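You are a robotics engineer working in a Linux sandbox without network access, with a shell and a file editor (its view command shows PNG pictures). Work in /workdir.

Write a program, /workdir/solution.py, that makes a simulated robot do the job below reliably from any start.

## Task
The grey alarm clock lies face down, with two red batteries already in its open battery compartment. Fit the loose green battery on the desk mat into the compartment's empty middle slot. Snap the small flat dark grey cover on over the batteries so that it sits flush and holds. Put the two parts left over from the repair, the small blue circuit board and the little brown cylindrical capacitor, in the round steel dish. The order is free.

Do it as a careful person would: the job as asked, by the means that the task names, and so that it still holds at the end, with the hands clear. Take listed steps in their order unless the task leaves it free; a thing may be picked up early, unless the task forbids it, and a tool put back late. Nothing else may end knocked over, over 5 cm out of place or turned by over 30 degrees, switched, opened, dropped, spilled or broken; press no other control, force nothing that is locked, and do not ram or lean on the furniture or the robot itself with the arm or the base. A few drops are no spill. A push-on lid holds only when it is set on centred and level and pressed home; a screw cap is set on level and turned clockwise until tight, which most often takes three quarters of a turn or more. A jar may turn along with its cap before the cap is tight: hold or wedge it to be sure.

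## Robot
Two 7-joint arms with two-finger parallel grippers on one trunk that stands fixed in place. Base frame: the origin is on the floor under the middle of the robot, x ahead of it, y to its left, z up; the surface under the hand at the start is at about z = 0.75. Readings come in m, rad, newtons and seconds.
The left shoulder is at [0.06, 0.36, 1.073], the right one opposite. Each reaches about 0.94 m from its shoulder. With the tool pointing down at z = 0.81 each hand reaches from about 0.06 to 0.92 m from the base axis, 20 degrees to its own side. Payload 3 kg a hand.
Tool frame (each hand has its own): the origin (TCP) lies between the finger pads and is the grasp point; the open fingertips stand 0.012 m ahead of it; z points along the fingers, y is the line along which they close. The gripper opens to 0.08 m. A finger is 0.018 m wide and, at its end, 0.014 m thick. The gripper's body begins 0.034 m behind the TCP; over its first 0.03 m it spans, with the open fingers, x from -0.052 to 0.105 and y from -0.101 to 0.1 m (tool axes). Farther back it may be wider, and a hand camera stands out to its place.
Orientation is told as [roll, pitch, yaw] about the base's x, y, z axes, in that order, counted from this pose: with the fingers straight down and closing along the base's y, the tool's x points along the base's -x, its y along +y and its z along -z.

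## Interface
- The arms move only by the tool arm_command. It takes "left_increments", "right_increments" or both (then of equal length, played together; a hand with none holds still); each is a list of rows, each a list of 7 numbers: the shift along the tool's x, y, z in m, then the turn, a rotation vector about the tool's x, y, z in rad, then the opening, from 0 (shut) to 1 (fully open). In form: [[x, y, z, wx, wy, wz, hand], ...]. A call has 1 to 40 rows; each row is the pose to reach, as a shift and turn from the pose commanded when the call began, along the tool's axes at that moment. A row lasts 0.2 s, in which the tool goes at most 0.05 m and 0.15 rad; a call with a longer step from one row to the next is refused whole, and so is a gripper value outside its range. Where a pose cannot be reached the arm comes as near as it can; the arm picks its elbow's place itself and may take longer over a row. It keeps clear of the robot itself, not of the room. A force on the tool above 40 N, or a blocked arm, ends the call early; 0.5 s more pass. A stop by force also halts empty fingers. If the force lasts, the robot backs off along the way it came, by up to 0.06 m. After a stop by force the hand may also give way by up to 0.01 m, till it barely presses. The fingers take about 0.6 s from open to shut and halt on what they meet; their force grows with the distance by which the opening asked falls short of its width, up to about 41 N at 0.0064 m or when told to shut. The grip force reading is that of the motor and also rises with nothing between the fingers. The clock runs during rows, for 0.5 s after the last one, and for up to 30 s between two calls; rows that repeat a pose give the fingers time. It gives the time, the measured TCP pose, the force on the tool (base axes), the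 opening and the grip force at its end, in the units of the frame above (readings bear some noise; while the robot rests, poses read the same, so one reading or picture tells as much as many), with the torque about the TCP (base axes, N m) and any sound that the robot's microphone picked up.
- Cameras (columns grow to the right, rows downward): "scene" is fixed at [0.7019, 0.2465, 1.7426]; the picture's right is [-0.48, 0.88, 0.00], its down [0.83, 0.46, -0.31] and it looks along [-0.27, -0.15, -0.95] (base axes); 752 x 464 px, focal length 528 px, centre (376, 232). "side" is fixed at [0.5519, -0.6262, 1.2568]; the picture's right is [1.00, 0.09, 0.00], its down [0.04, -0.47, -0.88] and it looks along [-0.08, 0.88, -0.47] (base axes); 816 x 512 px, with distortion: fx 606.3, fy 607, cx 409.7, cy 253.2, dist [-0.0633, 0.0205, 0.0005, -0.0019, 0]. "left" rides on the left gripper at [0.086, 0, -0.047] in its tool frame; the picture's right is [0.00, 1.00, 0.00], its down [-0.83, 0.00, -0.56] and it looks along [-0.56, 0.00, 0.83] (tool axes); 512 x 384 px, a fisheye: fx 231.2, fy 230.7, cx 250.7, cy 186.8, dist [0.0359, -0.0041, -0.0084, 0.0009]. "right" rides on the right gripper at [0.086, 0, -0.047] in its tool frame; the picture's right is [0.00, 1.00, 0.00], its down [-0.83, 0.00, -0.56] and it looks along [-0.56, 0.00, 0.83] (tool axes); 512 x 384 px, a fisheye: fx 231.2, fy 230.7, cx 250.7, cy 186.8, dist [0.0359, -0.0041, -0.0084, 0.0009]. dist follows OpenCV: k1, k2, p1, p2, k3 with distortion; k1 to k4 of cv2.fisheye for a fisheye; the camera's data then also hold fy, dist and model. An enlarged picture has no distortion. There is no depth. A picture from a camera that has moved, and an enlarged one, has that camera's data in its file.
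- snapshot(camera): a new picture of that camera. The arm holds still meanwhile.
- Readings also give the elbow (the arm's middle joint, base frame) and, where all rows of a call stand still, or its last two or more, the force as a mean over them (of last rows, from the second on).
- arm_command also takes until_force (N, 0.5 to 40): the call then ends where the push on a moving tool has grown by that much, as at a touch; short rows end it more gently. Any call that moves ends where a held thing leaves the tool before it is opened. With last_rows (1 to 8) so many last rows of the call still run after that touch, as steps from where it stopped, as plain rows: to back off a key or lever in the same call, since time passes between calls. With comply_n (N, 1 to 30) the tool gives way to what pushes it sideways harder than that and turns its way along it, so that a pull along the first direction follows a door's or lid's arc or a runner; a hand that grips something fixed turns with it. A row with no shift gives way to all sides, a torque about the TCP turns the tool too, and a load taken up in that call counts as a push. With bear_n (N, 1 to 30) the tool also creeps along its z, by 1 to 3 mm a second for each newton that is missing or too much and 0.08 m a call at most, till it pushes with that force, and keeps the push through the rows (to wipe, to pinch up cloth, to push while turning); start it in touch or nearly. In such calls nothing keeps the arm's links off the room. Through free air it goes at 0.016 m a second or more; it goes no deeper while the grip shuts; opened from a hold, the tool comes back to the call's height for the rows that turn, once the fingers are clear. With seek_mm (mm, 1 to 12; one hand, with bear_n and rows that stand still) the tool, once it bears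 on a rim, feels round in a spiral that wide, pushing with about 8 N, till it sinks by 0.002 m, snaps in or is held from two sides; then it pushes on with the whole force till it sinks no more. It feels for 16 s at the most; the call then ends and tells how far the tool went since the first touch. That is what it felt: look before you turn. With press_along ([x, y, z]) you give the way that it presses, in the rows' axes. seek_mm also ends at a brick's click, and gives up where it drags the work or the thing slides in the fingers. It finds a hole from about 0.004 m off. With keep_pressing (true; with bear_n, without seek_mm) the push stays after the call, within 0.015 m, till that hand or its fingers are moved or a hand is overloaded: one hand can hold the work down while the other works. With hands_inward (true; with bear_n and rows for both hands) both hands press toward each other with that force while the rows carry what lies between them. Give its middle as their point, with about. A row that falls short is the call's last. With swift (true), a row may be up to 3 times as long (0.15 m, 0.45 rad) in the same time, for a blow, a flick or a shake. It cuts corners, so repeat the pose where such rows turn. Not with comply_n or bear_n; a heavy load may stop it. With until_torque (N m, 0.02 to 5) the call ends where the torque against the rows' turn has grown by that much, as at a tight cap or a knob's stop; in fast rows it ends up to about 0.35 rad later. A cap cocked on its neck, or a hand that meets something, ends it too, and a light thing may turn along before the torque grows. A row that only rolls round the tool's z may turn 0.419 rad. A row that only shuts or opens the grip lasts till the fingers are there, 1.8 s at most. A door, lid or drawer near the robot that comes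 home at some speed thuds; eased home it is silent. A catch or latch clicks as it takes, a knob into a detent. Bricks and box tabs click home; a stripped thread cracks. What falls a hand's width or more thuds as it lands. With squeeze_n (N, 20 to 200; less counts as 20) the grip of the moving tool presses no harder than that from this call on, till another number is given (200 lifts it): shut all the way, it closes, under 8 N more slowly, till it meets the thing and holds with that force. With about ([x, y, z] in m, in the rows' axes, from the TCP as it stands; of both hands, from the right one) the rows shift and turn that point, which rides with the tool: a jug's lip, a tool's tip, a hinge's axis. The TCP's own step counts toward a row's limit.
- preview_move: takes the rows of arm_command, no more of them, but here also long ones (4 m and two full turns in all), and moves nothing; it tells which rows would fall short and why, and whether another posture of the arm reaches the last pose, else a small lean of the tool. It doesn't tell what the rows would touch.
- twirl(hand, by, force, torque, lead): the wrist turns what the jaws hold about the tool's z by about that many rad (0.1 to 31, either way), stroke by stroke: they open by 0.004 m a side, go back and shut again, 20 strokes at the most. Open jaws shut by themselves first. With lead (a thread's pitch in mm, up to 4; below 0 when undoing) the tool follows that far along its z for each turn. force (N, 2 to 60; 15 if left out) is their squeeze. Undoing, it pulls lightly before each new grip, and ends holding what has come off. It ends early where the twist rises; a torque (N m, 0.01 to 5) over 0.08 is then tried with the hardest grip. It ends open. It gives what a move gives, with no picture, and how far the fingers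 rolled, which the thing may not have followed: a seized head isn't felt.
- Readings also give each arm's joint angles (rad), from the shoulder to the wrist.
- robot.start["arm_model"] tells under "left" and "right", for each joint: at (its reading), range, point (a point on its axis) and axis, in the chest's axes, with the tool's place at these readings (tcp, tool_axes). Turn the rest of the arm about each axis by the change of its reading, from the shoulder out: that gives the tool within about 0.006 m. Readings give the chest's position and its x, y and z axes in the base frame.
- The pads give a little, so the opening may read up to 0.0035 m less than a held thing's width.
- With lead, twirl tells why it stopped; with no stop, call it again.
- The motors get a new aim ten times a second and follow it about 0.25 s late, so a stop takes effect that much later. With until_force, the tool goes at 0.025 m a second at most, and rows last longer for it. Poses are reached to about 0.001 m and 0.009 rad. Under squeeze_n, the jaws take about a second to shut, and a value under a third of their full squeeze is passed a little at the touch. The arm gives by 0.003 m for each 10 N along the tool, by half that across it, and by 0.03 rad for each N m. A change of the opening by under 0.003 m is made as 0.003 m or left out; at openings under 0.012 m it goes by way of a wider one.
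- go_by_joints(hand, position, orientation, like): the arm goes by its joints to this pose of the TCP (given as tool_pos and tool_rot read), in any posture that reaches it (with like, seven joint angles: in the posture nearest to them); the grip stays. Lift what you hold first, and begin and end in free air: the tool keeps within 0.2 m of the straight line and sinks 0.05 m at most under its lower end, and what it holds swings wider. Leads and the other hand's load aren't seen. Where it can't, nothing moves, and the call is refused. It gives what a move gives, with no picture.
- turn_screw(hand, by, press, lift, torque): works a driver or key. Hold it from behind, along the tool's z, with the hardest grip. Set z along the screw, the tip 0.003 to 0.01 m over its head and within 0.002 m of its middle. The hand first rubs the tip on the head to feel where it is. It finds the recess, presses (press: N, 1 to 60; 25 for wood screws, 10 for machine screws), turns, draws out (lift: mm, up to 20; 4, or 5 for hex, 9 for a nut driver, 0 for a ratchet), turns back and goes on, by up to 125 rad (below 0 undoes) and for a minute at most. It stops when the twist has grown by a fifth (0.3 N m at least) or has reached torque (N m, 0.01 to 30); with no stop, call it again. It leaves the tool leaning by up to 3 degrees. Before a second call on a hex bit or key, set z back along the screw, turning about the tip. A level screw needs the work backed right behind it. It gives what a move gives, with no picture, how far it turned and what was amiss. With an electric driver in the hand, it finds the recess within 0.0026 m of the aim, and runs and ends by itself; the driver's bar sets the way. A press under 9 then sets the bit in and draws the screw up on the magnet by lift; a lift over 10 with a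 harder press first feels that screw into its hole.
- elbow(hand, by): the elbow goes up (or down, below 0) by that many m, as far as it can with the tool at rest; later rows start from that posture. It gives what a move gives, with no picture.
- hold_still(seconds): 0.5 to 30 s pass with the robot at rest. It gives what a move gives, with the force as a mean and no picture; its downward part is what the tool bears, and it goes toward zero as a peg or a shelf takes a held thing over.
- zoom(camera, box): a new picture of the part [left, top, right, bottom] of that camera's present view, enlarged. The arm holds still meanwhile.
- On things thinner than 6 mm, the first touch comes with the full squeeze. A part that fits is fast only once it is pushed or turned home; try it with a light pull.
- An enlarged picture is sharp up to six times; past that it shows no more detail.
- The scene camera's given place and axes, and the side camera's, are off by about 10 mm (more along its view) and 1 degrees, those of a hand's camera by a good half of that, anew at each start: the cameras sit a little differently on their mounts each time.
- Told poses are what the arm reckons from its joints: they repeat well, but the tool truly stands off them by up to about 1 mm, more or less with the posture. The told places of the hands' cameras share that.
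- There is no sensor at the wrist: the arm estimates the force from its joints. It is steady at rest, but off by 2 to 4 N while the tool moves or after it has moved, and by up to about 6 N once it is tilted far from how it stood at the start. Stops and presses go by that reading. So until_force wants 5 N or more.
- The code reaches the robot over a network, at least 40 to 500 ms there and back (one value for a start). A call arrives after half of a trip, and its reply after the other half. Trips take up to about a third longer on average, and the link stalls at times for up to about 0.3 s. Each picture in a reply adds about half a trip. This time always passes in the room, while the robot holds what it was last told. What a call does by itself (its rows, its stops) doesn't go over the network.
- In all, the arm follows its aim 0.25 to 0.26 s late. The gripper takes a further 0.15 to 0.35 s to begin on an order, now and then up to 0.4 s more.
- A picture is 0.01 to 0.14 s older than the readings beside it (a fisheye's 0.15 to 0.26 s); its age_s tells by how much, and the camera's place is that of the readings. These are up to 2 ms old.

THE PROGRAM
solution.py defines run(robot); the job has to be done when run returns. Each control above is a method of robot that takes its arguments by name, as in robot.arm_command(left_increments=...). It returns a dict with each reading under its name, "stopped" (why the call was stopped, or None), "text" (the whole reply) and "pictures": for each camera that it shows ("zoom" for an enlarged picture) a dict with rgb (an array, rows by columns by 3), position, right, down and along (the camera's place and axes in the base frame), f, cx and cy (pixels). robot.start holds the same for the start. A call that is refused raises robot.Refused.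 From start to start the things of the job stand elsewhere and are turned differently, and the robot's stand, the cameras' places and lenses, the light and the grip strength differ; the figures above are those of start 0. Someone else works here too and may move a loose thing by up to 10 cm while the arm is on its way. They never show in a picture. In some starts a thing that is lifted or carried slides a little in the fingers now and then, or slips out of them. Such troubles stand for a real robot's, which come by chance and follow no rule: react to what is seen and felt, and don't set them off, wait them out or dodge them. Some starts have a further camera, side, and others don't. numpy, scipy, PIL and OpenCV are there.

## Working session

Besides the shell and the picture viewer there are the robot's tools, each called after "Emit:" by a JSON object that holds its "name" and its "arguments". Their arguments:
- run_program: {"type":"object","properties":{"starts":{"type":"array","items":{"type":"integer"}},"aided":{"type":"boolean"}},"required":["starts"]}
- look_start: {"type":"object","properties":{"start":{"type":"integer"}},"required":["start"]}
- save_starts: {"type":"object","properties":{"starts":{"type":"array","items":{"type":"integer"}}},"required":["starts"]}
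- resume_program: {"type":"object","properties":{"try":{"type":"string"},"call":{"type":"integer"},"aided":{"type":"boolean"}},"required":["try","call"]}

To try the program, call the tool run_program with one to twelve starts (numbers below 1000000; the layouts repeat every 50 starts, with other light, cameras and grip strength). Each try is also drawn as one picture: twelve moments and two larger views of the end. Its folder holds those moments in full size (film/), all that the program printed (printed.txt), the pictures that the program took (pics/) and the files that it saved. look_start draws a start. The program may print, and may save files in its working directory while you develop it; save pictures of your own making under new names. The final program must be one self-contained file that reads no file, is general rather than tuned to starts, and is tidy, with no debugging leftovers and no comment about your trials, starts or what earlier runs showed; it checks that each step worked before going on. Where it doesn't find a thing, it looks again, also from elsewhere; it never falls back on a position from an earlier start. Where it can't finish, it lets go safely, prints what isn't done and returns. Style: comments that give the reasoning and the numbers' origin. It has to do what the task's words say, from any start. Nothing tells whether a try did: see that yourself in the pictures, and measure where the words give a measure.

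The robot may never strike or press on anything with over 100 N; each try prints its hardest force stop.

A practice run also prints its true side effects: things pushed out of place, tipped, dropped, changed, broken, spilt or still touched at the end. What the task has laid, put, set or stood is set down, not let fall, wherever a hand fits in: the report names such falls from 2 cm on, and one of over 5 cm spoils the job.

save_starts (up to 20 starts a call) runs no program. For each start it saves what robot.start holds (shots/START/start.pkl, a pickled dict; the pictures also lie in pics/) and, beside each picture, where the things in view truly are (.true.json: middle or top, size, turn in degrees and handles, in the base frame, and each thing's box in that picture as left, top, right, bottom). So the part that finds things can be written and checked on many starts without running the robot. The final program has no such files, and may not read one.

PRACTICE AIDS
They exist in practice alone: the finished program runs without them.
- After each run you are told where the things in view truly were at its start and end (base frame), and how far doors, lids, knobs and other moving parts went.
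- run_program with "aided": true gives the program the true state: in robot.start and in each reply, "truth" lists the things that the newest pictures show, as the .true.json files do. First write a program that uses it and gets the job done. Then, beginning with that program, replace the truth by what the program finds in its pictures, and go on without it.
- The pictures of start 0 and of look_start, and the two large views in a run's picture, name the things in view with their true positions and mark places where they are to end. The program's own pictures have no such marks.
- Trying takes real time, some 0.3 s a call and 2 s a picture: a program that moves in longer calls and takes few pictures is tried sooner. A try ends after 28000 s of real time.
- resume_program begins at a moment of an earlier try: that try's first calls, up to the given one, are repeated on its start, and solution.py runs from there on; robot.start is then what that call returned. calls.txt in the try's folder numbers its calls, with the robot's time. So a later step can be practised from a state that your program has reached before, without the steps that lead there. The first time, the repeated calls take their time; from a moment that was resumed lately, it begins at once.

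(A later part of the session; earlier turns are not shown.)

Emit:
{"name": "run_program", "arguments": {"starts": [3001,3006,3011,3016,3021,3026,3031,3036,3041,3046]}}

```text
start 3001: the program ran to its end; ended at 358 s after 238 calls; force stops 0; side effects: none; picture: runs/050_start3001/film.png
truly, at the start (base frame, m): small battery middle [0.416, -0.053, 0.758], turned 10.0 degrees; centre clock battery slot top [0.553, 0.175, 0.779], turned -95.0 degrees; alarm clock middle [0.555, 0.196, 0.772], turned -95.0 degrees; salvaged circuit board middle [0.387, -0.199, 0.757], turned 105.0 degrees; steel parts dish middle [0.62, -0.168, 0.774], turned 6.0 degrees; capacitor middle [0.425, -0.139, 0.759], turned 40.0 degrees; plastic jug middle [0.584, -0.413, 0.818], turned -10.0 degrees; test lead plug middle [0.436, 0.24, 0.787], turned -5.0 degrees; test lead plug middle [0.435, 0.227, 0.787], turned -5.0 degrees; range dial middle [0.431, 0.275, 0.783], turned to 135.0 degrees (shut 0.0, open 270.0); centre battery spring middle [0.555, 0.199, 0.784], slid to -0.0 (shut 0.0, open 0.003); monitor power button middle [0.87, -0.077, 0.963], slid to -0.0 (shut 0.0, open 0.002); small battery middle [0.541, 0.177, 0.785], turned -92.0 degrees; ribbon cable middle [0.517, 0.196, 0.777], its own corners [[0.514, 0.204, 0.762], [0.514, 0.187, 0.762], [0.527, 0.188, 0.788], [0.528, 0.205, 0.788]], 53% lying open; small battery middle [0.564, 0.175, 0.785], turned -92.0 degrees; space key middle [0.617, 0.275, 0.782], slid to -0.0 (shut 0.0, open 0.004)
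truly, at the end (base frame, m): small battery middle [0.555, 0.177, 0.784], turned -95.0 degrees; centre clock battery slot top [0.554, 0.178, 0.779], turned -95.0 degrees; alarm clock middle [0.556, 0.198, 0.772], turned -95.0 degrees; salvaged circuit board middle [0.638, -0.168, 0.771], turned 94.0 degrees; steel parts dish middle [0.62, -0.168, 0.774], turned 6.0 degrees; capacitor middle [0.592, -0.159, 0.773], turned -86.0 degrees; fine brush middle [0.486, 0.455, 0.756], turned -22.0 degrees; phone charger middle [0.447, 0.69, 0.818], turned -90.0 degrees; lamp adaptor middle [0.481, 0.69, 0.822], turned -90.0 degrees; phone middle [0.473, 0.6, 0.758], turned -70.0 degrees; lamp lead middle [0.526, 0.685, 0.812]; ctrl key middle [0.621, 0.394, 0.782], slid to -0.0 (shut 0.0, open 0.004); travel adaptor middle [0.399, 0.686, 0.798], turned -90.0 degrees; sys key middle [0.62, 0.371, 0.782], slid to -0.0 (shut 0.0, open 0.004); range dial middle [0.431, 0.275, 0.783], turned to 135.0 degrees (shut 0.0, open 270.0); shift key middle [0.64, 0.384, 0.782], slid to -0.0 (shut 0.0, open 0.004)
truly, parts that move: range dial turns from 0 (shut) to 270 (open) degrees: 135 at the start, 135 to 135 on the way, 135 at the end; centre battery spring slides from 0 (shut) to 3 (open) mm: -0 at the start, -0 to 3 on the way, 1.1 at the end; monitor power button slides from 0 (shut) to 2 (open) mm: -0 at the start, -0 to -0 on the way, -0 at the end; space key slides from 0 (shut) to 4 (open) mm: -0 at the start, -0 to -0 on the way, -0 at the end; ctrl key slides from 0 (shut) to 4 (open) mm: -0 at the start, -0 to -0 on the way, -0 at the end; keypad enter key slides from 0 (shut) to 4 (open) mm: -0 at the start, -0 to -0 on the way, -0 at the end; keypad period key slides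 from 0 (shut) to 4 (open) mm: -0 at the start, -0 to -0 on the way, -0 at the end; menu mouse button slides from 0 (shut) to 1 (open) mm: -0 at the start, -0 to -0 on the way, -0 at the end

start 3006: the program ran to its end; ended at 461 s after 268 calls; force stops 0; side effects: none; picture: runs/050_start3006/film.png
truly, at the start (base frame, m): small battery middle [0.474, -0.232, 0.758], turned 46.0 degrees; centre clock battery slot top [0.653, 0.175, 0.779], turned -95.0 degrees; alarm clock middle [0.655, 0.196, 0.772], turned -95.0 degrees; salvaged circuit board middle [0.616, -0.2, 0.757], turned -165.0 degrees; steel parts dish middle [0.73, -0.15, 0.774], turned -90.0 degrees; capacitor middle [0.553, -0.087, 0.759], turned 94.0 degrees; test lead plug middle [0.536, 0.24, 0.787], turned -5.0 degrees; test lead plug middle [0.535, 0.226, 0.787], turned -5.0 degrees; plastic jug middle [0.684, -0.413, 0.818], turned -10.0 degrees; range dial middle [0.531, 0.275, 0.783], turned to 135.0 degrees (shut 0.0, open 270.0); menu mouse button middle [0.635, -0.006, 0.775], slid to -0.0 (shut 0.0, open 0.001); ribbon cable middle [0.617, 0.196, 0.777], its own corners [[0.614, 0.204, 0.762], [0.614, 0.187, 0.762], [0.627, 0.187, 0.788], [0.628, 0.204, 0.788]], 53% lying open; small battery middle [0.641, 0.177, 0.785], turned -92.0 degrees; scroll wheel middle [0.631, 0.01, 0.777], turned to -0.0 degrees (shut 0.0, open 360.0); keypad enter key middle [0.718, -0.013, 0.782], slid to -0.0 (shut 0.0, open 0.004); small battery middle [0.664, 0.174, 0.785], turned -92.0 degrees
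truly, at the end (base frame, m): small battery middle [0.652, 0.171, 0.784], turned -95.0 degrees; centre clock battery slot top [0.653, 0.171, 0.779], turned -95.0 degrees; alarm clock middle [0.655, 0.192, 0.772], turned -95.0 degrees; salvaged circuit board middle [0.744, -0.226, 0.771], turned 90.0 degrees; steel parts dish middle [0.726, -0.229, 0.774], turned -91.0 degrees; capacitor middle [0.7, -0.217, 0.773], turned -90.0 degrees; phone charger middle [0.547, 0.689, 0.818], turned -90.0 degrees; fine brush middle [0.586, 0.455, 0.756], turned -22.0 degrees; travel adaptor middle [0.499, 0.686, 0.798], turned -90.0 degrees; phone middle [0.573, 0.599, 0.758], turned -70.0 degrees; lamp adaptor middle [0.581, 0.689, 0.822], turned -90.0 degrees; range dial middle [0.531, 0.275, 0.783], turned to 135.0 degrees (shut 0.0, open 270.0); multimeter middle [0.531, 0.279, 0.766], turned -5.0 degrees; lamp lead middle [0.626, 0.685, 0.812]; test lead plug middle [0.536, 0.24, 0.787], turned -5.0 degrees; test lead plug middle [0.535, 0.226, 0.787], turned -5.0 degrees
truly, parts that move: range dial turns from 0 (shut) to 270 (open) degrees: 135 at the start, 135 to 135 on the way, 135 at the end; menu mouse button slides from 0 (shut) to 1 (open) mm: -0 at the start, -0 to -0 on the way, -0 at the end; scroll wheel turns from 0 (shut) to 360 (open) degrees: -0 at the start, -0 to -0 on the way, -0 at the end; keypad enter key slides from 0 (shut) to 4 (open) mm: -0 at the start, -0 to -0 on the way, -0 at the end; main mouse button slides from 0 (shut) to 1 (open) mm: -0 at the start, -0 to -0 on the way, -0 at the end; back thumb button slides from 0 (shut) to 1 (open) mm: -0 at the start, -0 to -0 on the way, -0 at the end; forward thumb button slides from 0 (shut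) to 1 (open) mm: -0 at the start, -0 to -0 on the way, -0 at the end; monitor power button slides from 0 (shut) to 2 (open) mm: -0 at the start, -0 to -0 on the way, -0 at the end

start 3011: the program ran to its end; ended at 495 s after 289 calls; force stops 0; side effects: none; picture: runs/050_start3011/film.png
truly, at the start (base frame, m): small battery middle [0.586, -0.024, 0.758], turned 82.0 degrees; centre clock battery slot top [0.603, 0.225, 0.779], turned -95.0 degrees; alarm clock middle [0.605, 0.246, 0.772], turned -95.0 degrees; salvaged circuit board middle [0.466, -0.184, 0.757], turned 135.0 degrees; steel parts dish middle [0.68, -0.1, 0.774], turned -90.0 degrees; capacitor middle [0.479, -0.076, 0.759], turned -57.0 degrees; alt key middle [0.669, 0.397, 0.782], slid to -0.0 (shut 0.0, open 0.004); space key middle [0.667, 0.325, 0.782], slid to -0.0 (shut 0.0, open 0.004); sys key middle [0.67, 0.42, 0.782], slid to -0.0 (shut 0.0, open 0.004); c key middle [0.688, 0.365, 0.782], slid to -0.0 (shut 0.0, open 0.004); x key middle [0.688, 0.384, 0.782], slid to -0.0 (shut 0.0, open 0.004); v key middle [0.687, 0.346, 0.782], slid to -0.0 (shut 0.0, open 0.004); z key middle [0.689, 0.403, 0.782], slid to -0.0 (shut 0.0, open 0.004); ctrl key middle [0.671, 0.444, 0.782], slid to -0.0 (shut 0.0, open 0.004); b key middle [0.686, 0.327, 0.782], slid to -0.0 (shut 0.0, open 0.004); test lead plug middle [0.486, 0.29, 0.787], turned -5.0 degrees
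truly, at the end (base frame, m): small battery middle [0.603, 0.223, 0.784], turned -95.0 degrees; centre clock battery slot top [0.604, 0.223, 0.779], turned -95.0 degrees; alarm clock middle [0.605, 0.244, 0.772], turned -95.0 degrees; salvaged circuit board middle [0.697, -0.098, 0.771], turned 98.0 degrees; steel parts dish middle [0.68, -0.1, 0.774], turned -90.0 degrees; capacitor middle [0.653, -0.096, 0.773], turned -82.0 degrees; fine brush middle [0.536, 0.505, 0.756], turned -22.0 degrees; range dial middle [0.481, 0.325, 0.783], turned to 135.0 degrees (shut 0.0, open 270.0); multimeter middle [0.481, 0.329, 0.766], turned -5.0 degrees; test lead plug middle [0.486, 0.29, 0.787], turned -5.0 degrees; test lead plug middle [0.485, 0.276, 0.787], turned -5.0 degrees; test probe middle [0.557, 0.321, 0.759], turned -88.0 degrees; phone middle [0.523, 0.649, 0.758], turned -70.0 degrees; ctrl key middle [0.671, 0.444, 0.782], slid to -0.0 (shut 0.0, open 0.004); computer power button middle [0.705, -0.503, 1.121], slid to -0.0 (shut 0.0, open 0.002); phone charger middle [0.497, 0.739, 0.818], turned -90.0 degrees
truly, parts that move: alt key slides from 0 (shut) to 4 (open) mm: -0 at the start, -0 to -0 on the way, -0 at the end; space key slides from 0 (shut) to 4 (open) mm: -0 at the start, -0 to -0 on the way, -0 at the end; sys key slides from 0 (shut) to 4 (open) mm: -0 at the start, -0 to -0 on the way, -0 at the end; c key slides from 0 (shut) to 4 (open) mm: -0 at the start, -0 to -0 on the way, -0 at the end; x key slides from 0 (shut) to 4 (open) mm: -0 at the start, -0 to -0 on the way, -0 at the end; v key slides from 0 (shut) to 4 (open) mm: -0 at the start, -0 to -0 on the way, -0 at the end; z key slides from 0 (shut) to 4 (open) mm: -0 at the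 start, -0 to -0 on the way, -0 at the end; ctrl key slides from 0 (shut) to 4 (open) mm: -0 at the start, -0 to -0 on the way, -0 at the end

start 3016: the program ran to its end; ended at 358 s after 230 calls; force stops 0; side effects: none; picture: runs/050_start3016/film.png
truly, at the start (base frame, m): small battery middle [0.483, -0.009, 0.758], turned -22.0 degrees; centre clock battery slot top [0.603, 0.225, 0.779], turned -95.0 degrees; alarm clock middle [0.605, 0.246, 0.772], turned -95.0 degrees; salvaged circuit board middle [0.474, -0.174, 0.757], turned 134.0 degrees; steel parts dish middle [0.672, -0.119, 0.774], turned 52.0 degrees; capacitor middle [0.532, -0.061, 0.759], turned -114.0 degrees; test lead plug middle [0.485, 0.276, 0.787], turned -5.0 degrees; test lead plug middle [0.486, 0.29, 0.787], turned -5.0 degrees; ribbon cable middle [0.567, 0.246, 0.777], its own corners [[0.564, 0.254, 0.762], [0.564, 0.237, 0.762], [0.577, 0.237, 0.788], [0.578, 0.254, 0.788]], 53% lying open; small battery middle [0.591, 0.227, 0.785], turned -92.0 degrees; range dial middle [0.481, 0.325, 0.783], turned to 135.0 degrees (shut 0.0, open 270.0); small battery middle [0.614, 0.224, 0.785], turned -92.0 degrees; clock circuit board middle [0.549, 0.239, 0.757], turned -90.0 degrees; flat brush middle [0.579, 0.156, 0.774], turned 171.0 degrees; multimeter middle [0.481, 0.329, 0.766], turned -5.0 degrees; test probe middle [0.474, 0.151, 0.759], turned 79.0 degrees
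truly, at the end (base frame, m): small battery middle [0.605, 0.232, 0.784], turned -95.0 degrees; centre clock battery slot top [0.605, 0.232, 0.779], turned -95.0 degrees; alarm clock middle [0.607, 0.253, 0.772], turned -95.0 degrees; salvaged circuit board middle [0.69, -0.118, 0.771], turned 96.0 degrees; steel parts dish middle [0.672, -0.119, 0.774], turned 52.0 degrees; capacitor middle [0.647, -0.129, 0.773], turned 96.0 degrees; fine brush middle [0.536, 0.505, 0.756], turned -22.0 degrees; range dial middle [0.481, 0.325, 0.783], turned to 135.0 degrees (shut 0.0, open 270.0); multimeter middle [0.481, 0.329, 0.766], turned -5.0 degrees; test lead plug middle [0.486, 0.29, 0.787], turned -5.0 degrees; test lead plug middle [0.485, 0.276, 0.787], turned -5.0 degrees; test probe middle [0.557, 0.321, 0.759], turned -88.0 degrees; phone middle [0.523, 0.649, 0.758], turned -70.0 degrees; ctrl key middle [0.671, 0.444, 0.782], slid to -0.0 (shut 0.0, open 0.004); phone charger middle [0.497, 0.739, 0.818], turned -90.0 degrees; sys key middle [0.67, 0.42, 0.782], slid to -0.0 (shut 0.0, open 0.004)
truly, parts that move: range dial turns from 0 (shut) to 270 (open) degrees: 135 at the start, 135 to 135 on the way, 135 at the end; ctrl key slides from 0 (shut) to 4 (open) mm: -0 at the start, -0 to -0 on the way, -0 at the end; menu mouse button slides from 0 (shut) to 1 (open) mm: -0 at the start, -0 to -0 on the way, -0 at the end; keypad enter key slides from 0 (shut) to 4 (open) mm: -0 at the start, -0 to -0 on the way, -0 at the end; scroll wheel turns from 0 (shut) to 360 (open) degrees: -0 at the start, -0 to -0 on the way, -0 at the end; monitor power button slides from 0 (shut) to 2 (open) mm: -0 at the start, -0 to -0 on the way, -0 at the end; keypad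 plus key slides from 0 (shut) to 4 (open) mm: -0 at the start, -0 to -0 on the way, -0 at the end; keypad minus key slides from 0 (shut) to 4 (open) mm: -0 at the start, -0 to -0 on the way, -0 at the end

start 3021: the program ran to its end; ended at 468 s after 250 calls; force stops 0; side effects: none; picture: runs/050_start3021/film.png
truly, at the start (base frame, m): small battery middle [0.517, -0.026, 0.758], turned 13.0 degrees; centre clock battery slot top [0.653, 0.275, 0.779], turned -95.0 degrees; alarm clock middle [0.655, 0.296, 0.772], turned -95.0 degrees; salvaged circuit board middle [0.485, -0.155, 0.757], turned 107.0 degrees; steel parts dish middle [0.735, -0.06, 0.774], turned 151.0 degrees; capacitor middle [0.522, 0.019, 0.759], turned 179.0 degrees; test lead plug middle [0.536, 0.34, 0.787], turned -5.0 degrees; test lead plug middle [0.535, 0.327, 0.787], turned -5.0 degrees; range dial middle [0.531, 0.375, 0.783], turned to 135.0 degrees (shut 0.0, open 270.0); ribbon cable middle [0.617, 0.296, 0.777], its own corners [[0.614, 0.304, 0.762], [0.614, 0.287, 0.762], [0.627, 0.288, 0.788], [0.628, 0.305, 0.788]], 53% lying open; multimeter middle [0.531, 0.379, 0.766], turned -5.0 degrees; small battery middle [0.641, 0.277, 0.785], turned -92.0 degrees; small battery middle [0.664, 0.275, 0.785], turned -92.0 degrees; test probe middle [0.607, 0.371, 0.759], turned -88.0 degrees; clock circuit board middle [0.599, 0.29, 0.757], turned -90.0 degrees; flat brush middle [0.629, 0.207, 0.774], turned 171.0 degrees
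truly, at the end (base frame, m): small battery middle [0.651, 0.274, 0.784], turned -95.0 degrees; centre clock battery slot top [0.652, 0.274, 0.779], turned -94.0 degrees; alarm clock middle [0.653, 0.295, 0.772], turned -94.0 degrees; salvaged circuit board middle [0.752, -0.057, 0.771], turned 99.0 degrees; steel parts dish middle [0.735, -0.06, 0.774], turned 151.0 degrees; capacitor middle [0.71, -0.072, 0.773], turned 99.0 degrees; range dial middle [0.531, 0.375, 0.783], turned to 135.0 degrees (shut 0.0, open 270.0); test lead plug middle [0.536, 0.34, 0.787], turned -5.0 degrees; multimeter middle [0.531, 0.379, 0.766], turned -5.0 degrees; test lead plug middle [0.535, 0.327, 0.787], turned -5.0 degrees; fine brush middle [0.586, 0.555, 0.756], turned -22.0 degrees; test probe middle [0.607, 0.371, 0.759], turned -88.0 degrees; test lead middle [0.475, 0.449, 0.694]; ribbon cable middle [0.616, 0.295, 0.778], its own corners [[0.615, 0.304, 0.762], [0.615, 0.287, 0.762], [0.626, 0.286, 0.788], [0.627, 0.303, 0.788]], 43% lying open; sys key middle [0.72, 0.471, 0.782], slid to -0.0 (shut 0.0, open 0.004); clock circuit board middle [0.6, 0.289, 0.757], turned -91.0 degrees
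truly, parts that move: range dial turns from 0 (shut) to 270 (open) degrees: 135 at the start, 135 to 135 on the way, 135 at the end; monitor power button slides from 0 (shut) to 2 (open) mm: -0 at the start, -0 to -0 on the way, -0 at the end; keypad enter key slides from 0 (shut) to 4 (open) mm: -0 at the start, -0 to -0 on the way, -0 at the end; keypad plus key slides from 0 (shut) to 4 (open) mm: -0 at the start, -0 to -0 on the way, -0 at the end; menu mouse button slides from 0 (shut) to 1 (open) mm: -0 at the start, -0 to -0 on the way, -0 at the end; scroll wheel turns from 0 (shut) to 360 (open) degrees: -0 at the start, -0 to -0 on the way, -0 at the end; main mouse button slides from 0 (shut) to 1 (open) mm: -0 at the start, -0 to -0 on the way, -0 at the end; back thumb button slides from 0 (shut) to 1 (open) mm: -0 at the start, -0 to -0 on the way, -0 at the end

start 3026: the program ran to its end; ended at 367 s after 255 calls; force stops 0; side effects: none; picture: runs/050_start3026/film.png
truly, at the start (base frame, m): small battery middle [0.448, -0.209, 0.758], turned 1.0 degrees; centre clock battery slot top [0.603, 0.225, 0.779], turned -95.0 degrees; alarm clock middle [0.605, 0.246, 0.772], turned -95.0 degrees; salvaged circuit board middle [0.448, -0.159, 0.757], turned -143.0 degrees; steel parts dish middle [0.611, -0.124, 0.774], turned 15.0 degrees; capacitor middle [0.531, -0.001, 0.759], turned -163.0 degrees; test lead plug middle [0.486, 0.29, 0.787], turned -5.0 degrees; test lead plug middle [0.485, 0.276, 0.787], turned -5.0 degrees; range dial middle [0.481, 0.325, 0.783], turned to 135.0 degrees (shut 0.0, open 270.0); space key middle [0.667, 0.325, 0.782], slid to -0.0 (shut 0.0, open 0.004); alt key middle [0.669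, 0.397, 0.782], slid to -0.0 (shut 0.0, open 0.004); small battery middle [0.591, 0.227, 0.785], turned -92.0 degrees; ribbon cable middle [0.567, 0.246, 0.777], its own corners [[0.564, 0.254, 0.762], [0.564, 0.237, 0.762], [0.577, 0.237, 0.788], [0.578, 0.254, 0.788]], 53% lying open; v key middle [0.687, 0.346, 0.782], slid to -0.0 (shut 0.0, open 0.004); b key middle [0.686, 0.327, 0.782], slid to -0.0 (shut 0.0, open 0.004); c key middle [0.688, 0.365, 0.782], slid to -0.0 (shut 0.0, open 0.004)
truly, at the end (base frame, m): small battery middle [0.605, 0.232, 0.784], turned -94.0 degrees; centre clock battery slot top [0.605, 0.232, 0.779], turned -94.0 degrees; alarm clock middle [0.606, 0.253, 0.772], turned -94.0 degrees; salvaged circuit board middle [0.63, -0.12, 0.771], turned 98.0 degrees; steel parts dish middle [0.612, -0.124, 0.774], turned 15.0 degrees; capacitor middle [0.586, -0.135, 0.773], turned 98.0 degrees; fine brush middle [0.536, 0.505, 0.756], turned -22.0 degrees; range dial middle [0.481, 0.325, 0.783], turned to 135.0 degrees (shut 0.0, open 270.0); multimeter middle [0.481, 0.329, 0.766], turned -5.0 degrees; test lead plug middle [0.486, 0.29, 0.787], turned -5.0 degrees; test lead plug middle [0.485, 0.276, 0.787], turned -5.0 degrees; test probe middle [0.557, 0.321, 0.759], turned -88.0 degrees; phone middle [0.523, 0.649, 0.758], turned -70.0 degrees; computer power button middle [0.705, -0.503, 1.121], slid to -0.0 (shut 0.0, open 0.002); ctrl key middle [0.671, 0.444, 0.782], slid to -0.0 (shut 0.0, open 0.004); phone charger middle [0.497, 0.739, 0.818], turned -90.0 degrees
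truly, parts that move: range dial turns from 0 (shut) to 270 (open) degrees: 135 at the start, 135 to 135 on the way, 135 at the end; space key slides from 0 (shut) to 4 (open) mm: -0 at the start, -0 to -0 on the way, -0 at the end; alt key slides from 0 (shut) to 4 (open) mm: -0 at the start, -0 to -0 on the way, -0 at the end; v key slides from 0 (shut) to 4 (open) mm: -0 at the start, -0 to -0 on the way, -0 at the end; b key slides from 0 (shut) to 4 (open) mm: -0 at the start, -0 to -0 on the way, -0 at the end; c key slides from 0 (shut) to 4 (open) mm: -0 at the start, -0 to -0 on the way, -0 at the end; monitor power button slides from 0 (shut) to 2 (open) mm: -0 at the start, -0 to -0 on the way, -0 at the end; keypad enter key slides from 0 (shut) to 4 (open) mm: -0 at the start, -0 to -0 on the way, -0 at the end

start 3031: the program ran to its end; ended at 642 s after 323 calls; force stops 0; side effects: none; picture: runs/050_start3031/film.png
truly, at the start (base frame, m): small battery middle [0.423, -0.204, 0.758], turned -172.0 degrees; centre clock battery slot top [0.603, 0.175, 0.779], turned -95.0 degrees; alarm clock middle [0.605, 0.196, 0.772], turned -95.0 degrees; salvaged circuit board middle [0.564, -0.241, 0.757], turned 123.0 degrees; steel parts dish middle [0.711, -0.182, 0.774], turned 89.0 degrees; capacitor middle [0.483, -0.132, 0.759], turned 103.0 degrees; test lead plug middle [0.485, 0.226, 0.787], turned -5.0 degrees; test lead plug middle [0.486, 0.24, 0.787], turned -5.0 degrees; menu mouse button middle [0.585, -0.006, 0.775], slid to -0.0 (shut 0.0, open 0.001); scroll wheel middle [0.581, 0.01, 0.777], turned to -0.0 degrees (shut 0.0, open 360.0); computer mouse middle [0.547, 0.011, 0.773], turned -91.0 degrees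; range dial middle [0.481, 0.275, 0.783], turned to 135.0 degrees (shut 0.0, open 270.0); ribbon cable middle [0.567, 0.196, 0.777], its own corners [[0.564, 0.204, 0.762], [0.564, 0.187, 0.762], [0.577, 0.187, 0.788], [0.578, 0.204, 0.788]], 53% lying open; small battery middle [0.591, 0.177, 0.785], turned -92.0 degrees; keypad enter key middle [0.668, -0.013, 0.782], slid to -0.0 (shut 0.0, open 0.004); main mouse button middle [0.586, 0.026, 0.775], slid to -0.0 (shut 0.0, open 0.001)
truly, at the end (base frame, m): small battery middle [0.605, 0.176, 0.784], turned -95.0 degrees; centre clock battery slot top [0.605, 0.176, 0.779], turned -95.0 degrees; alarm clock middle [0.607, 0.196, 0.772], turned -95.0 degrees; salvaged circuit board middle [0.728, -0.183, 0.771], turned 90.0 degrees; steel parts dish middle [0.711, -0.182, 0.774], turned 89.0 degrees; capacitor middle [0.684, -0.172, 0.773], turned -89.0 degrees; fine brush middle [0.536, 0.455, 0.756], turned -22.0 degrees; phone charger middle [0.497, 0.689, 0.818], turned -90.0 degrees; phone middle [0.523, 0.599, 0.758], turned -70.0 degrees; lamp adaptor middle [0.531, 0.689, 0.822], turned -90.0 degrees; travel adaptor middle [0.449, 0.686, 0.798], turned -90.0 degrees; range dial middle [0.481, 0.275, 0.783], turned to 135.0 degrees (shut 0.0, open 270.0); lamp lead middle [0.576, 0.685, 0.812]; multimeter middle [0.481, 0.279, 0.766], turned -5.0 degrees; test lead plug middle [0.486, 0.24, 0.787], turned -5.0 degrees; ctrl key middle [0.671, 0.394, 0.782], slid to -0.0 (shut 0.0, open 0.004)
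truly, parts that move: menu mouse button slides from 0 (shut) to 1 (open) mm: -0 at the start, -0 to -0 on the way, -0 at the end; scroll wheel turns from 0 (shut) to 360 (open) degrees: -0 at the start, -0 to -0 on the way, -0 at the end; range dial turns from 0 (shut) to 270 (open) degrees: 135 at the start, 135 to 135 on the way, 135 at the end; keypad enter key slides from 0 (shut) to 4 (open) mm: -0 at the start, -0 to -0 on the way, -0 at the end; main mouse button slides from 0 (shut) to 1 (open) mm: -0 at the start, -0 to -0 on the way, -0 at the end; keypad period key slides from 0 (shut) to 4 (open) mm: -0 at the start, -0 to -0 on the way, -0 at the end; monitor power button slides from 0 (shut) to 2 (open) mm: -0 at the start, -0 to -0 on the way, -0 at the end; keypad plus key slides from 0 (shut) to 4 (open) mm: -0 at the start, -0 to -0 on the way, -0 at the end

start 3036: the program ran to its end; ended at 435 s after 251 calls; force stops 0; side effects: none; picture: runs/050_start3036/film.png
truly, at the start (base frame, m): small battery middle [0.48, -0.209, 0.758], turned 74.0 degrees; centre clock battery slot top [0.603, 0.175, 0.779], turned -95.0 degrees; alarm clock middle [0.605, 0.196, 0.772], turned -95.0 degrees; salvaged circuit board middle [0.55, -0.23, 0.757], turned -55.0 degrees; steel parts dish middle [0.695, -0.173, 0.774], turned -20.0 degrees; capacitor middle [0.562, -0.147, 0.759], turned 143.0 degrees; test lead plug middle [0.485, 0.227, 0.787], turned -5.0 degrees; test lead plug middle [0.486, 0.24, 0.787], turned -5.0 degrees; range dial middle [0.481, 0.275, 0.783], turned to 135.0 degrees (shut 0.0, open 270.0); ribbon cable middle [0.567, 0.196, 0.777], its own corners [[0.564, 0.204, 0.762], [0.564, 0.187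, 0.762], [0.577, 0.188, 0.788], [0.578, 0.205, 0.788]], 53% lying open; small battery middle [0.591, 0.177, 0.785], turned -92.0 degrees; small battery middle [0.614, 0.175, 0.785], turned -92.0 degrees; multimeter middle [0.481, 0.279, 0.766], turned -5.0 degrees; clock circuit board middle [0.549, 0.19, 0.757], turned -90.0 degrees; flat brush middle [0.579, 0.107, 0.774], turned 171.0 degrees; test probe middle [0.557, 0.271, 0.759], turned -88.0 degrees
truly, at the end (base frame, m): small battery middle [0.605, 0.177, 0.784], turned -95.0 degrees; centre clock battery slot top [0.604, 0.177, 0.779], turned -95.0 degrees; alarm clock middle [0.606, 0.198, 0.772], turned -95.0 degrees; salvaged circuit board middle [0.713, -0.173, 0.771], turned -89.0 degrees; steel parts dish middle [0.696, -0.173, 0.774], turned -21.0 degrees; capacitor middle [0.669, -0.183, 0.773], turned 91.0 degrees; fine brush middle [0.536, 0.455, 0.756], turned -22.0 degrees; phone charger middle [0.497, 0.69, 0.818], turned -90.0 degrees; phone middle [0.523, 0.6, 0.758], turned -70.0 degrees; lamp adaptor middle [0.531, 0.69, 0.822], turned -90.0 degrees; travel adaptor middle [0.449, 0.686, 0.798], turned -90.0 degrees; range dial middle [0.481, 0.275, 0.783], turned to 135.0 degrees (shut 0.0, open 270.0); lamp lead middle [0.576, 0.685, 0.812]; multimeter middle [0.481, 0.279, 0.766], turned -5.0 degrees; test lead plug middle [0.486, 0.24, 0.787], turned -5.0 degrees; ctrl key middle [0.671, 0.394, 0.782], slid to -0.0 (shut 0.0, open 0.004)
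truly, parts that move: range dial turns from 0 (shut) to 270 (open) degrees: 135 at the start, 135 to 135 on the way, 135 at the end; menu mouse button slides from 0 (shut) to 1 (open) mm: -0 at the start, -0 to -0 on the way, -0 at the end; scroll wheel turns from 0 (shut) to 360 (open) degrees: -0 at the start, -0 to -0 on the way, -0 at the end; keypad enter key slides from 0 (shut) to 4 (open) mm: -0 at the start, -0 to -0 on the way, -0 at the end; keypad period key slides from 0 (shut) to 4 (open) mm: -0 at the start, -0 to -0 on the way, -0 at the end; main mouse button slides from 0 (shut) to 1 (open) mm: -0 at the start, -0 to -0 on the way, -0 at the end; monitor power button slides from 0 (shut) to 2 (open) mm: -0 at the start, -0 to -0 on the way, -0 at the end; keypad plus key slides from 0 (shut) to 4 (open) mm: -0 at the start, -0 to -0 on the way, -0 at the end

start 3041: the program ran to its end; ended at 424 s after 287 calls; force stops 0; side effects: none; picture: runs/050_start3041/film.png
truly, at the start (base frame, m): small battery middle [0.368, -0.131, 0.758], turned 55.0 degrees; centre clock battery slot top [0.553, 0.275, 0.779], turned -95.0 degrees; alarm clock middle [0.555, 0.296, 0.772], turned -95.0 degrees; salvaged circuit board middle [0.428, -0.125, 0.757], turned 111.0 degrees; steel parts dish middle [0.603, -0.064, 0.774], turned -43.0 degrees; capacitor middle [0.435, -0.026, 0.759], turned -86.0 degrees; space key middle [0.617, 0.375, 0.782], slid to -0.0 (shut 0.0, open 0.004); b key middle [0.636, 0.377, 0.782], slid to -0.0 (shut 0.0, open 0.004); v key middle [0.637, 0.396, 0.782], slid to -0.0 (shut 0.0, open 0.004); n key middle [0.636, 0.358, 0.782], slid to -0.0 (shut 0.0, open 0.004); c key middle [0.638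, 0.415, 0.782], slid to -0.0 (shut 0.0, open 0.004); m key middle [0.635, 0.339, 0.782], slid to -0.0 (shut 0.0, open 0.004); alt key middle [0.619, 0.447, 0.782], slid to -0.0 (shut 0.0, open 0.004); second alt key middle [0.615, 0.304, 0.782], slid to -0.0 (shut 0.0, open 0.004); small battery middle [0.541, 0.277, 0.785], turned -92.0 degrees; x key middle [0.638, 0.434, 0.782], slid to -0.0 (shut 0.0, open 0.004)
truly, at the end (base frame, m): small battery middle [0.557, 0.284, 0.784], turned -94.0 degrees; centre clock battery slot top [0.558, 0.284, 0.779], turned -93.0 degrees; alarm clock middle [0.559, 0.305, 0.772], turned -93.0 degrees; salvaged circuit board middle [0.622, -0.059, 0.771], turned 103.0 degrees; steel parts dish middle [0.603, -0.064, 0.774], turned -43.0 degrees; capacitor middle [0.58, -0.078, 0.773], turned 104.0 degrees; range dial middle [0.431, 0.375, 0.783], turned to 135.0 degrees (shut 0.0, open 270.0); test lead plug middle [0.436, 0.34, 0.787], turned -5.0 degrees; computer power button middle [0.655, -0.453, 1.121], slid to -0.0 (shut 0.0, open 0.002); multimeter middle [0.431, 0.379, 0.766], turned -5.0 degrees; test lead plug middle [0.435, 0.326, 0.787], turned -5.0 degrees; fine brush middle [0.486, 0.555, 0.756], turned -22.0 degrees; test probe middle [0.507, 0.371, 0.759], turned -88.0 degrees; sys key middle [0.62, 0.47, 0.782], slid to -0.0 (shut 0.0, open 0.004); ctrl key middle [0.621, 0.494, 0.782], slid to -0.0 (shut 0.0, open 0.004); alt key middle [0.619, 0.447, 0.782], slid to -0.0 (shut 0.0, open 0.004)
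truly, parts that move: space key slides from 0 (shut) to 4 (open) mm: -0 at the start, -0 to -0 on the way, -0 at the end; b key slides from 0 (shut) to 4 (open) mm: -0 at the start, -0 to -0 on the way, -0 at the end; v key slides from 0 (shut) to 4 (open) mm: -0 at the start, -0 to -0 on the way, -0 at the end; n key slides from 0 (shut) to 4 (open) mm: -0 at the start, -0 to -0 on the way, -0 at the end; c key slides from 0 (shut) to 4 (open) mm: -0 at the start, -0 to -0 on the way, -0 at the end; m key slides from 0 (shut) to 4 (open) mm: -0 at the start, -0 to -0 on the way, -0 at the end; alt key slides from 0 (shut) to 4 (open) mm: -0 at the start, -0 to -0 on the way, -0 at the end; second alt key slides from 0 (shut) to 4 (open) mm: -0 at the start, -0 to -0 on the way, -0 at the end

start 3046: the program ran to its end; ended at 440 s after 255 calls; force stops 0; side effects: none; picture: runs/050_start3046/film.png
truly, at the start (base frame, m): small battery middle [0.394, -0.153, 0.758], turned -171.0 degrees; centre clock battery slot top [0.553, 0.225, 0.779], turned -95.0 degrees; alarm clock middle [0.555, 0.246, 0.772], turned -95.0 degrees; salvaged circuit board middle [0.385, -0.199, 0.757], turned 5.0 degrees; steel parts dish middle [0.628, -0.087, 0.774], turned 80.0 degrees; capacitor middle [0.464, -0.03, 0.759], turned -69.0 degrees; computer power button middle [0.655, -0.503, 1.121], slid to -0.0 (shut 0.0, open 0.002); test lead plug middle [0.436, 0.29, 0.787], turned -5.0 degrees; test lead plug middle [0.435, 0.276, 0.787], turned -5.0 degrees; plastic jug middle [0.584, -0.363, 0.818], turned -10.0 degrees; range dial middle [0.431, 0.325, 0.783], turned to 135.0 degrees (shut 0.0, open 270.0); monitor power button middle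 [0.87, -0.027, 0.963], slid to -0.0 (shut 0.0, open 0.002); ribbon cable middle [0.517, 0.246, 0.777], its own corners [[0.514, 0.254, 0.762], [0.514, 0.237, 0.762], [0.527, 0.237, 0.788], [0.528, 0.254, 0.788]], 53% lying open; multimeter middle [0.431, 0.329, 0.766], turned -5.0 degrees; small battery middle [0.541, 0.227, 0.785], turned -92.0 degrees; small battery middle [0.564, 0.224, 0.785], turned -92.0 degrees
truly, at the end (base frame, m): small battery middle [0.552, 0.224, 0.784], turned -95.0 degrees; centre clock battery slot top [0.552, 0.224, 0.779], turned -95.0 degrees; alarm clock middle [0.554, 0.244, 0.772], turned -95.0 degrees; salvaged circuit board middle [0.646, -0.084, 0.771], turned -79.0 degrees; steel parts dish middle [0.628, -0.087, 0.774], turned 80.0 degrees; capacitor middle [0.604, -0.1, 0.773], turned 101.0 degrees; fine brush middle [0.486, 0.505, 0.756], turned -22.0 degrees; computer power button middle [0.655, -0.503, 1.121], slid to -0.0 (shut 0.0, open 0.002); range dial middle [0.431, 0.325, 0.783], turned to 135.0 degrees (shut 0.0, open 270.0); ctrl key middle [0.621, 0.444, 0.782], slid to -0.0 (shut 0.0, open 0.004); multimeter middle [0.431, 0.329, 0.766], turned -5.0 degrees; sys key middle [0.62, 0.42, 0.782], slid to -0.0 (shut 0.0, open 0.004); test lead plug middle [0.436, 0.29, 0.787], turned -5.0 degrees; alt key middle [0.619, 0.397, 0.782], slid to -0.0 (shut 0.0, open 0.004); shift key middle [0.64, 0.434, 0.782], slid to -0.0 (shut 0.0, open 0.004); test lead plug middle [0.435, 0.276, 0.787], turned -5.0 degrees
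truly, parts that move: computer power button slides from 0 (shut) to 2 (open) mm: -0 at the start, -0 to -0 on the way, -0 at the end; range dial turns from 0 (shut) to 270 (open) degrees: 135 at the start, 135 to 135 on the way, 135 at the end; monitor power button slides from 0 (shut) to 2 (open) mm: -0 at the start, -0 to -0 on the way, -0 at the end; ctrl key slides from 0 (shut) to 4 (open) mm: -0 at the start, -0 to -0 on the way, -0 at the end; sys key slides from 0 (shut) to 4 (open) mm: -0 at the start, -0 to -0 on the way, -0 at the end; alt key slides from 0 (shut) to 4 (open) mm: -0 at the start, -0 to -0 on the way, -0 at the end; keypad enter key slides from 0 (shut) to 4 (open) mm: -0 at the start, -0 to -0 on the way, -0 at the end; shift key slides from 0 (shut) to 4 (open) mm: -0 at the start, -0 to -0 on the way, -0 at the end
```

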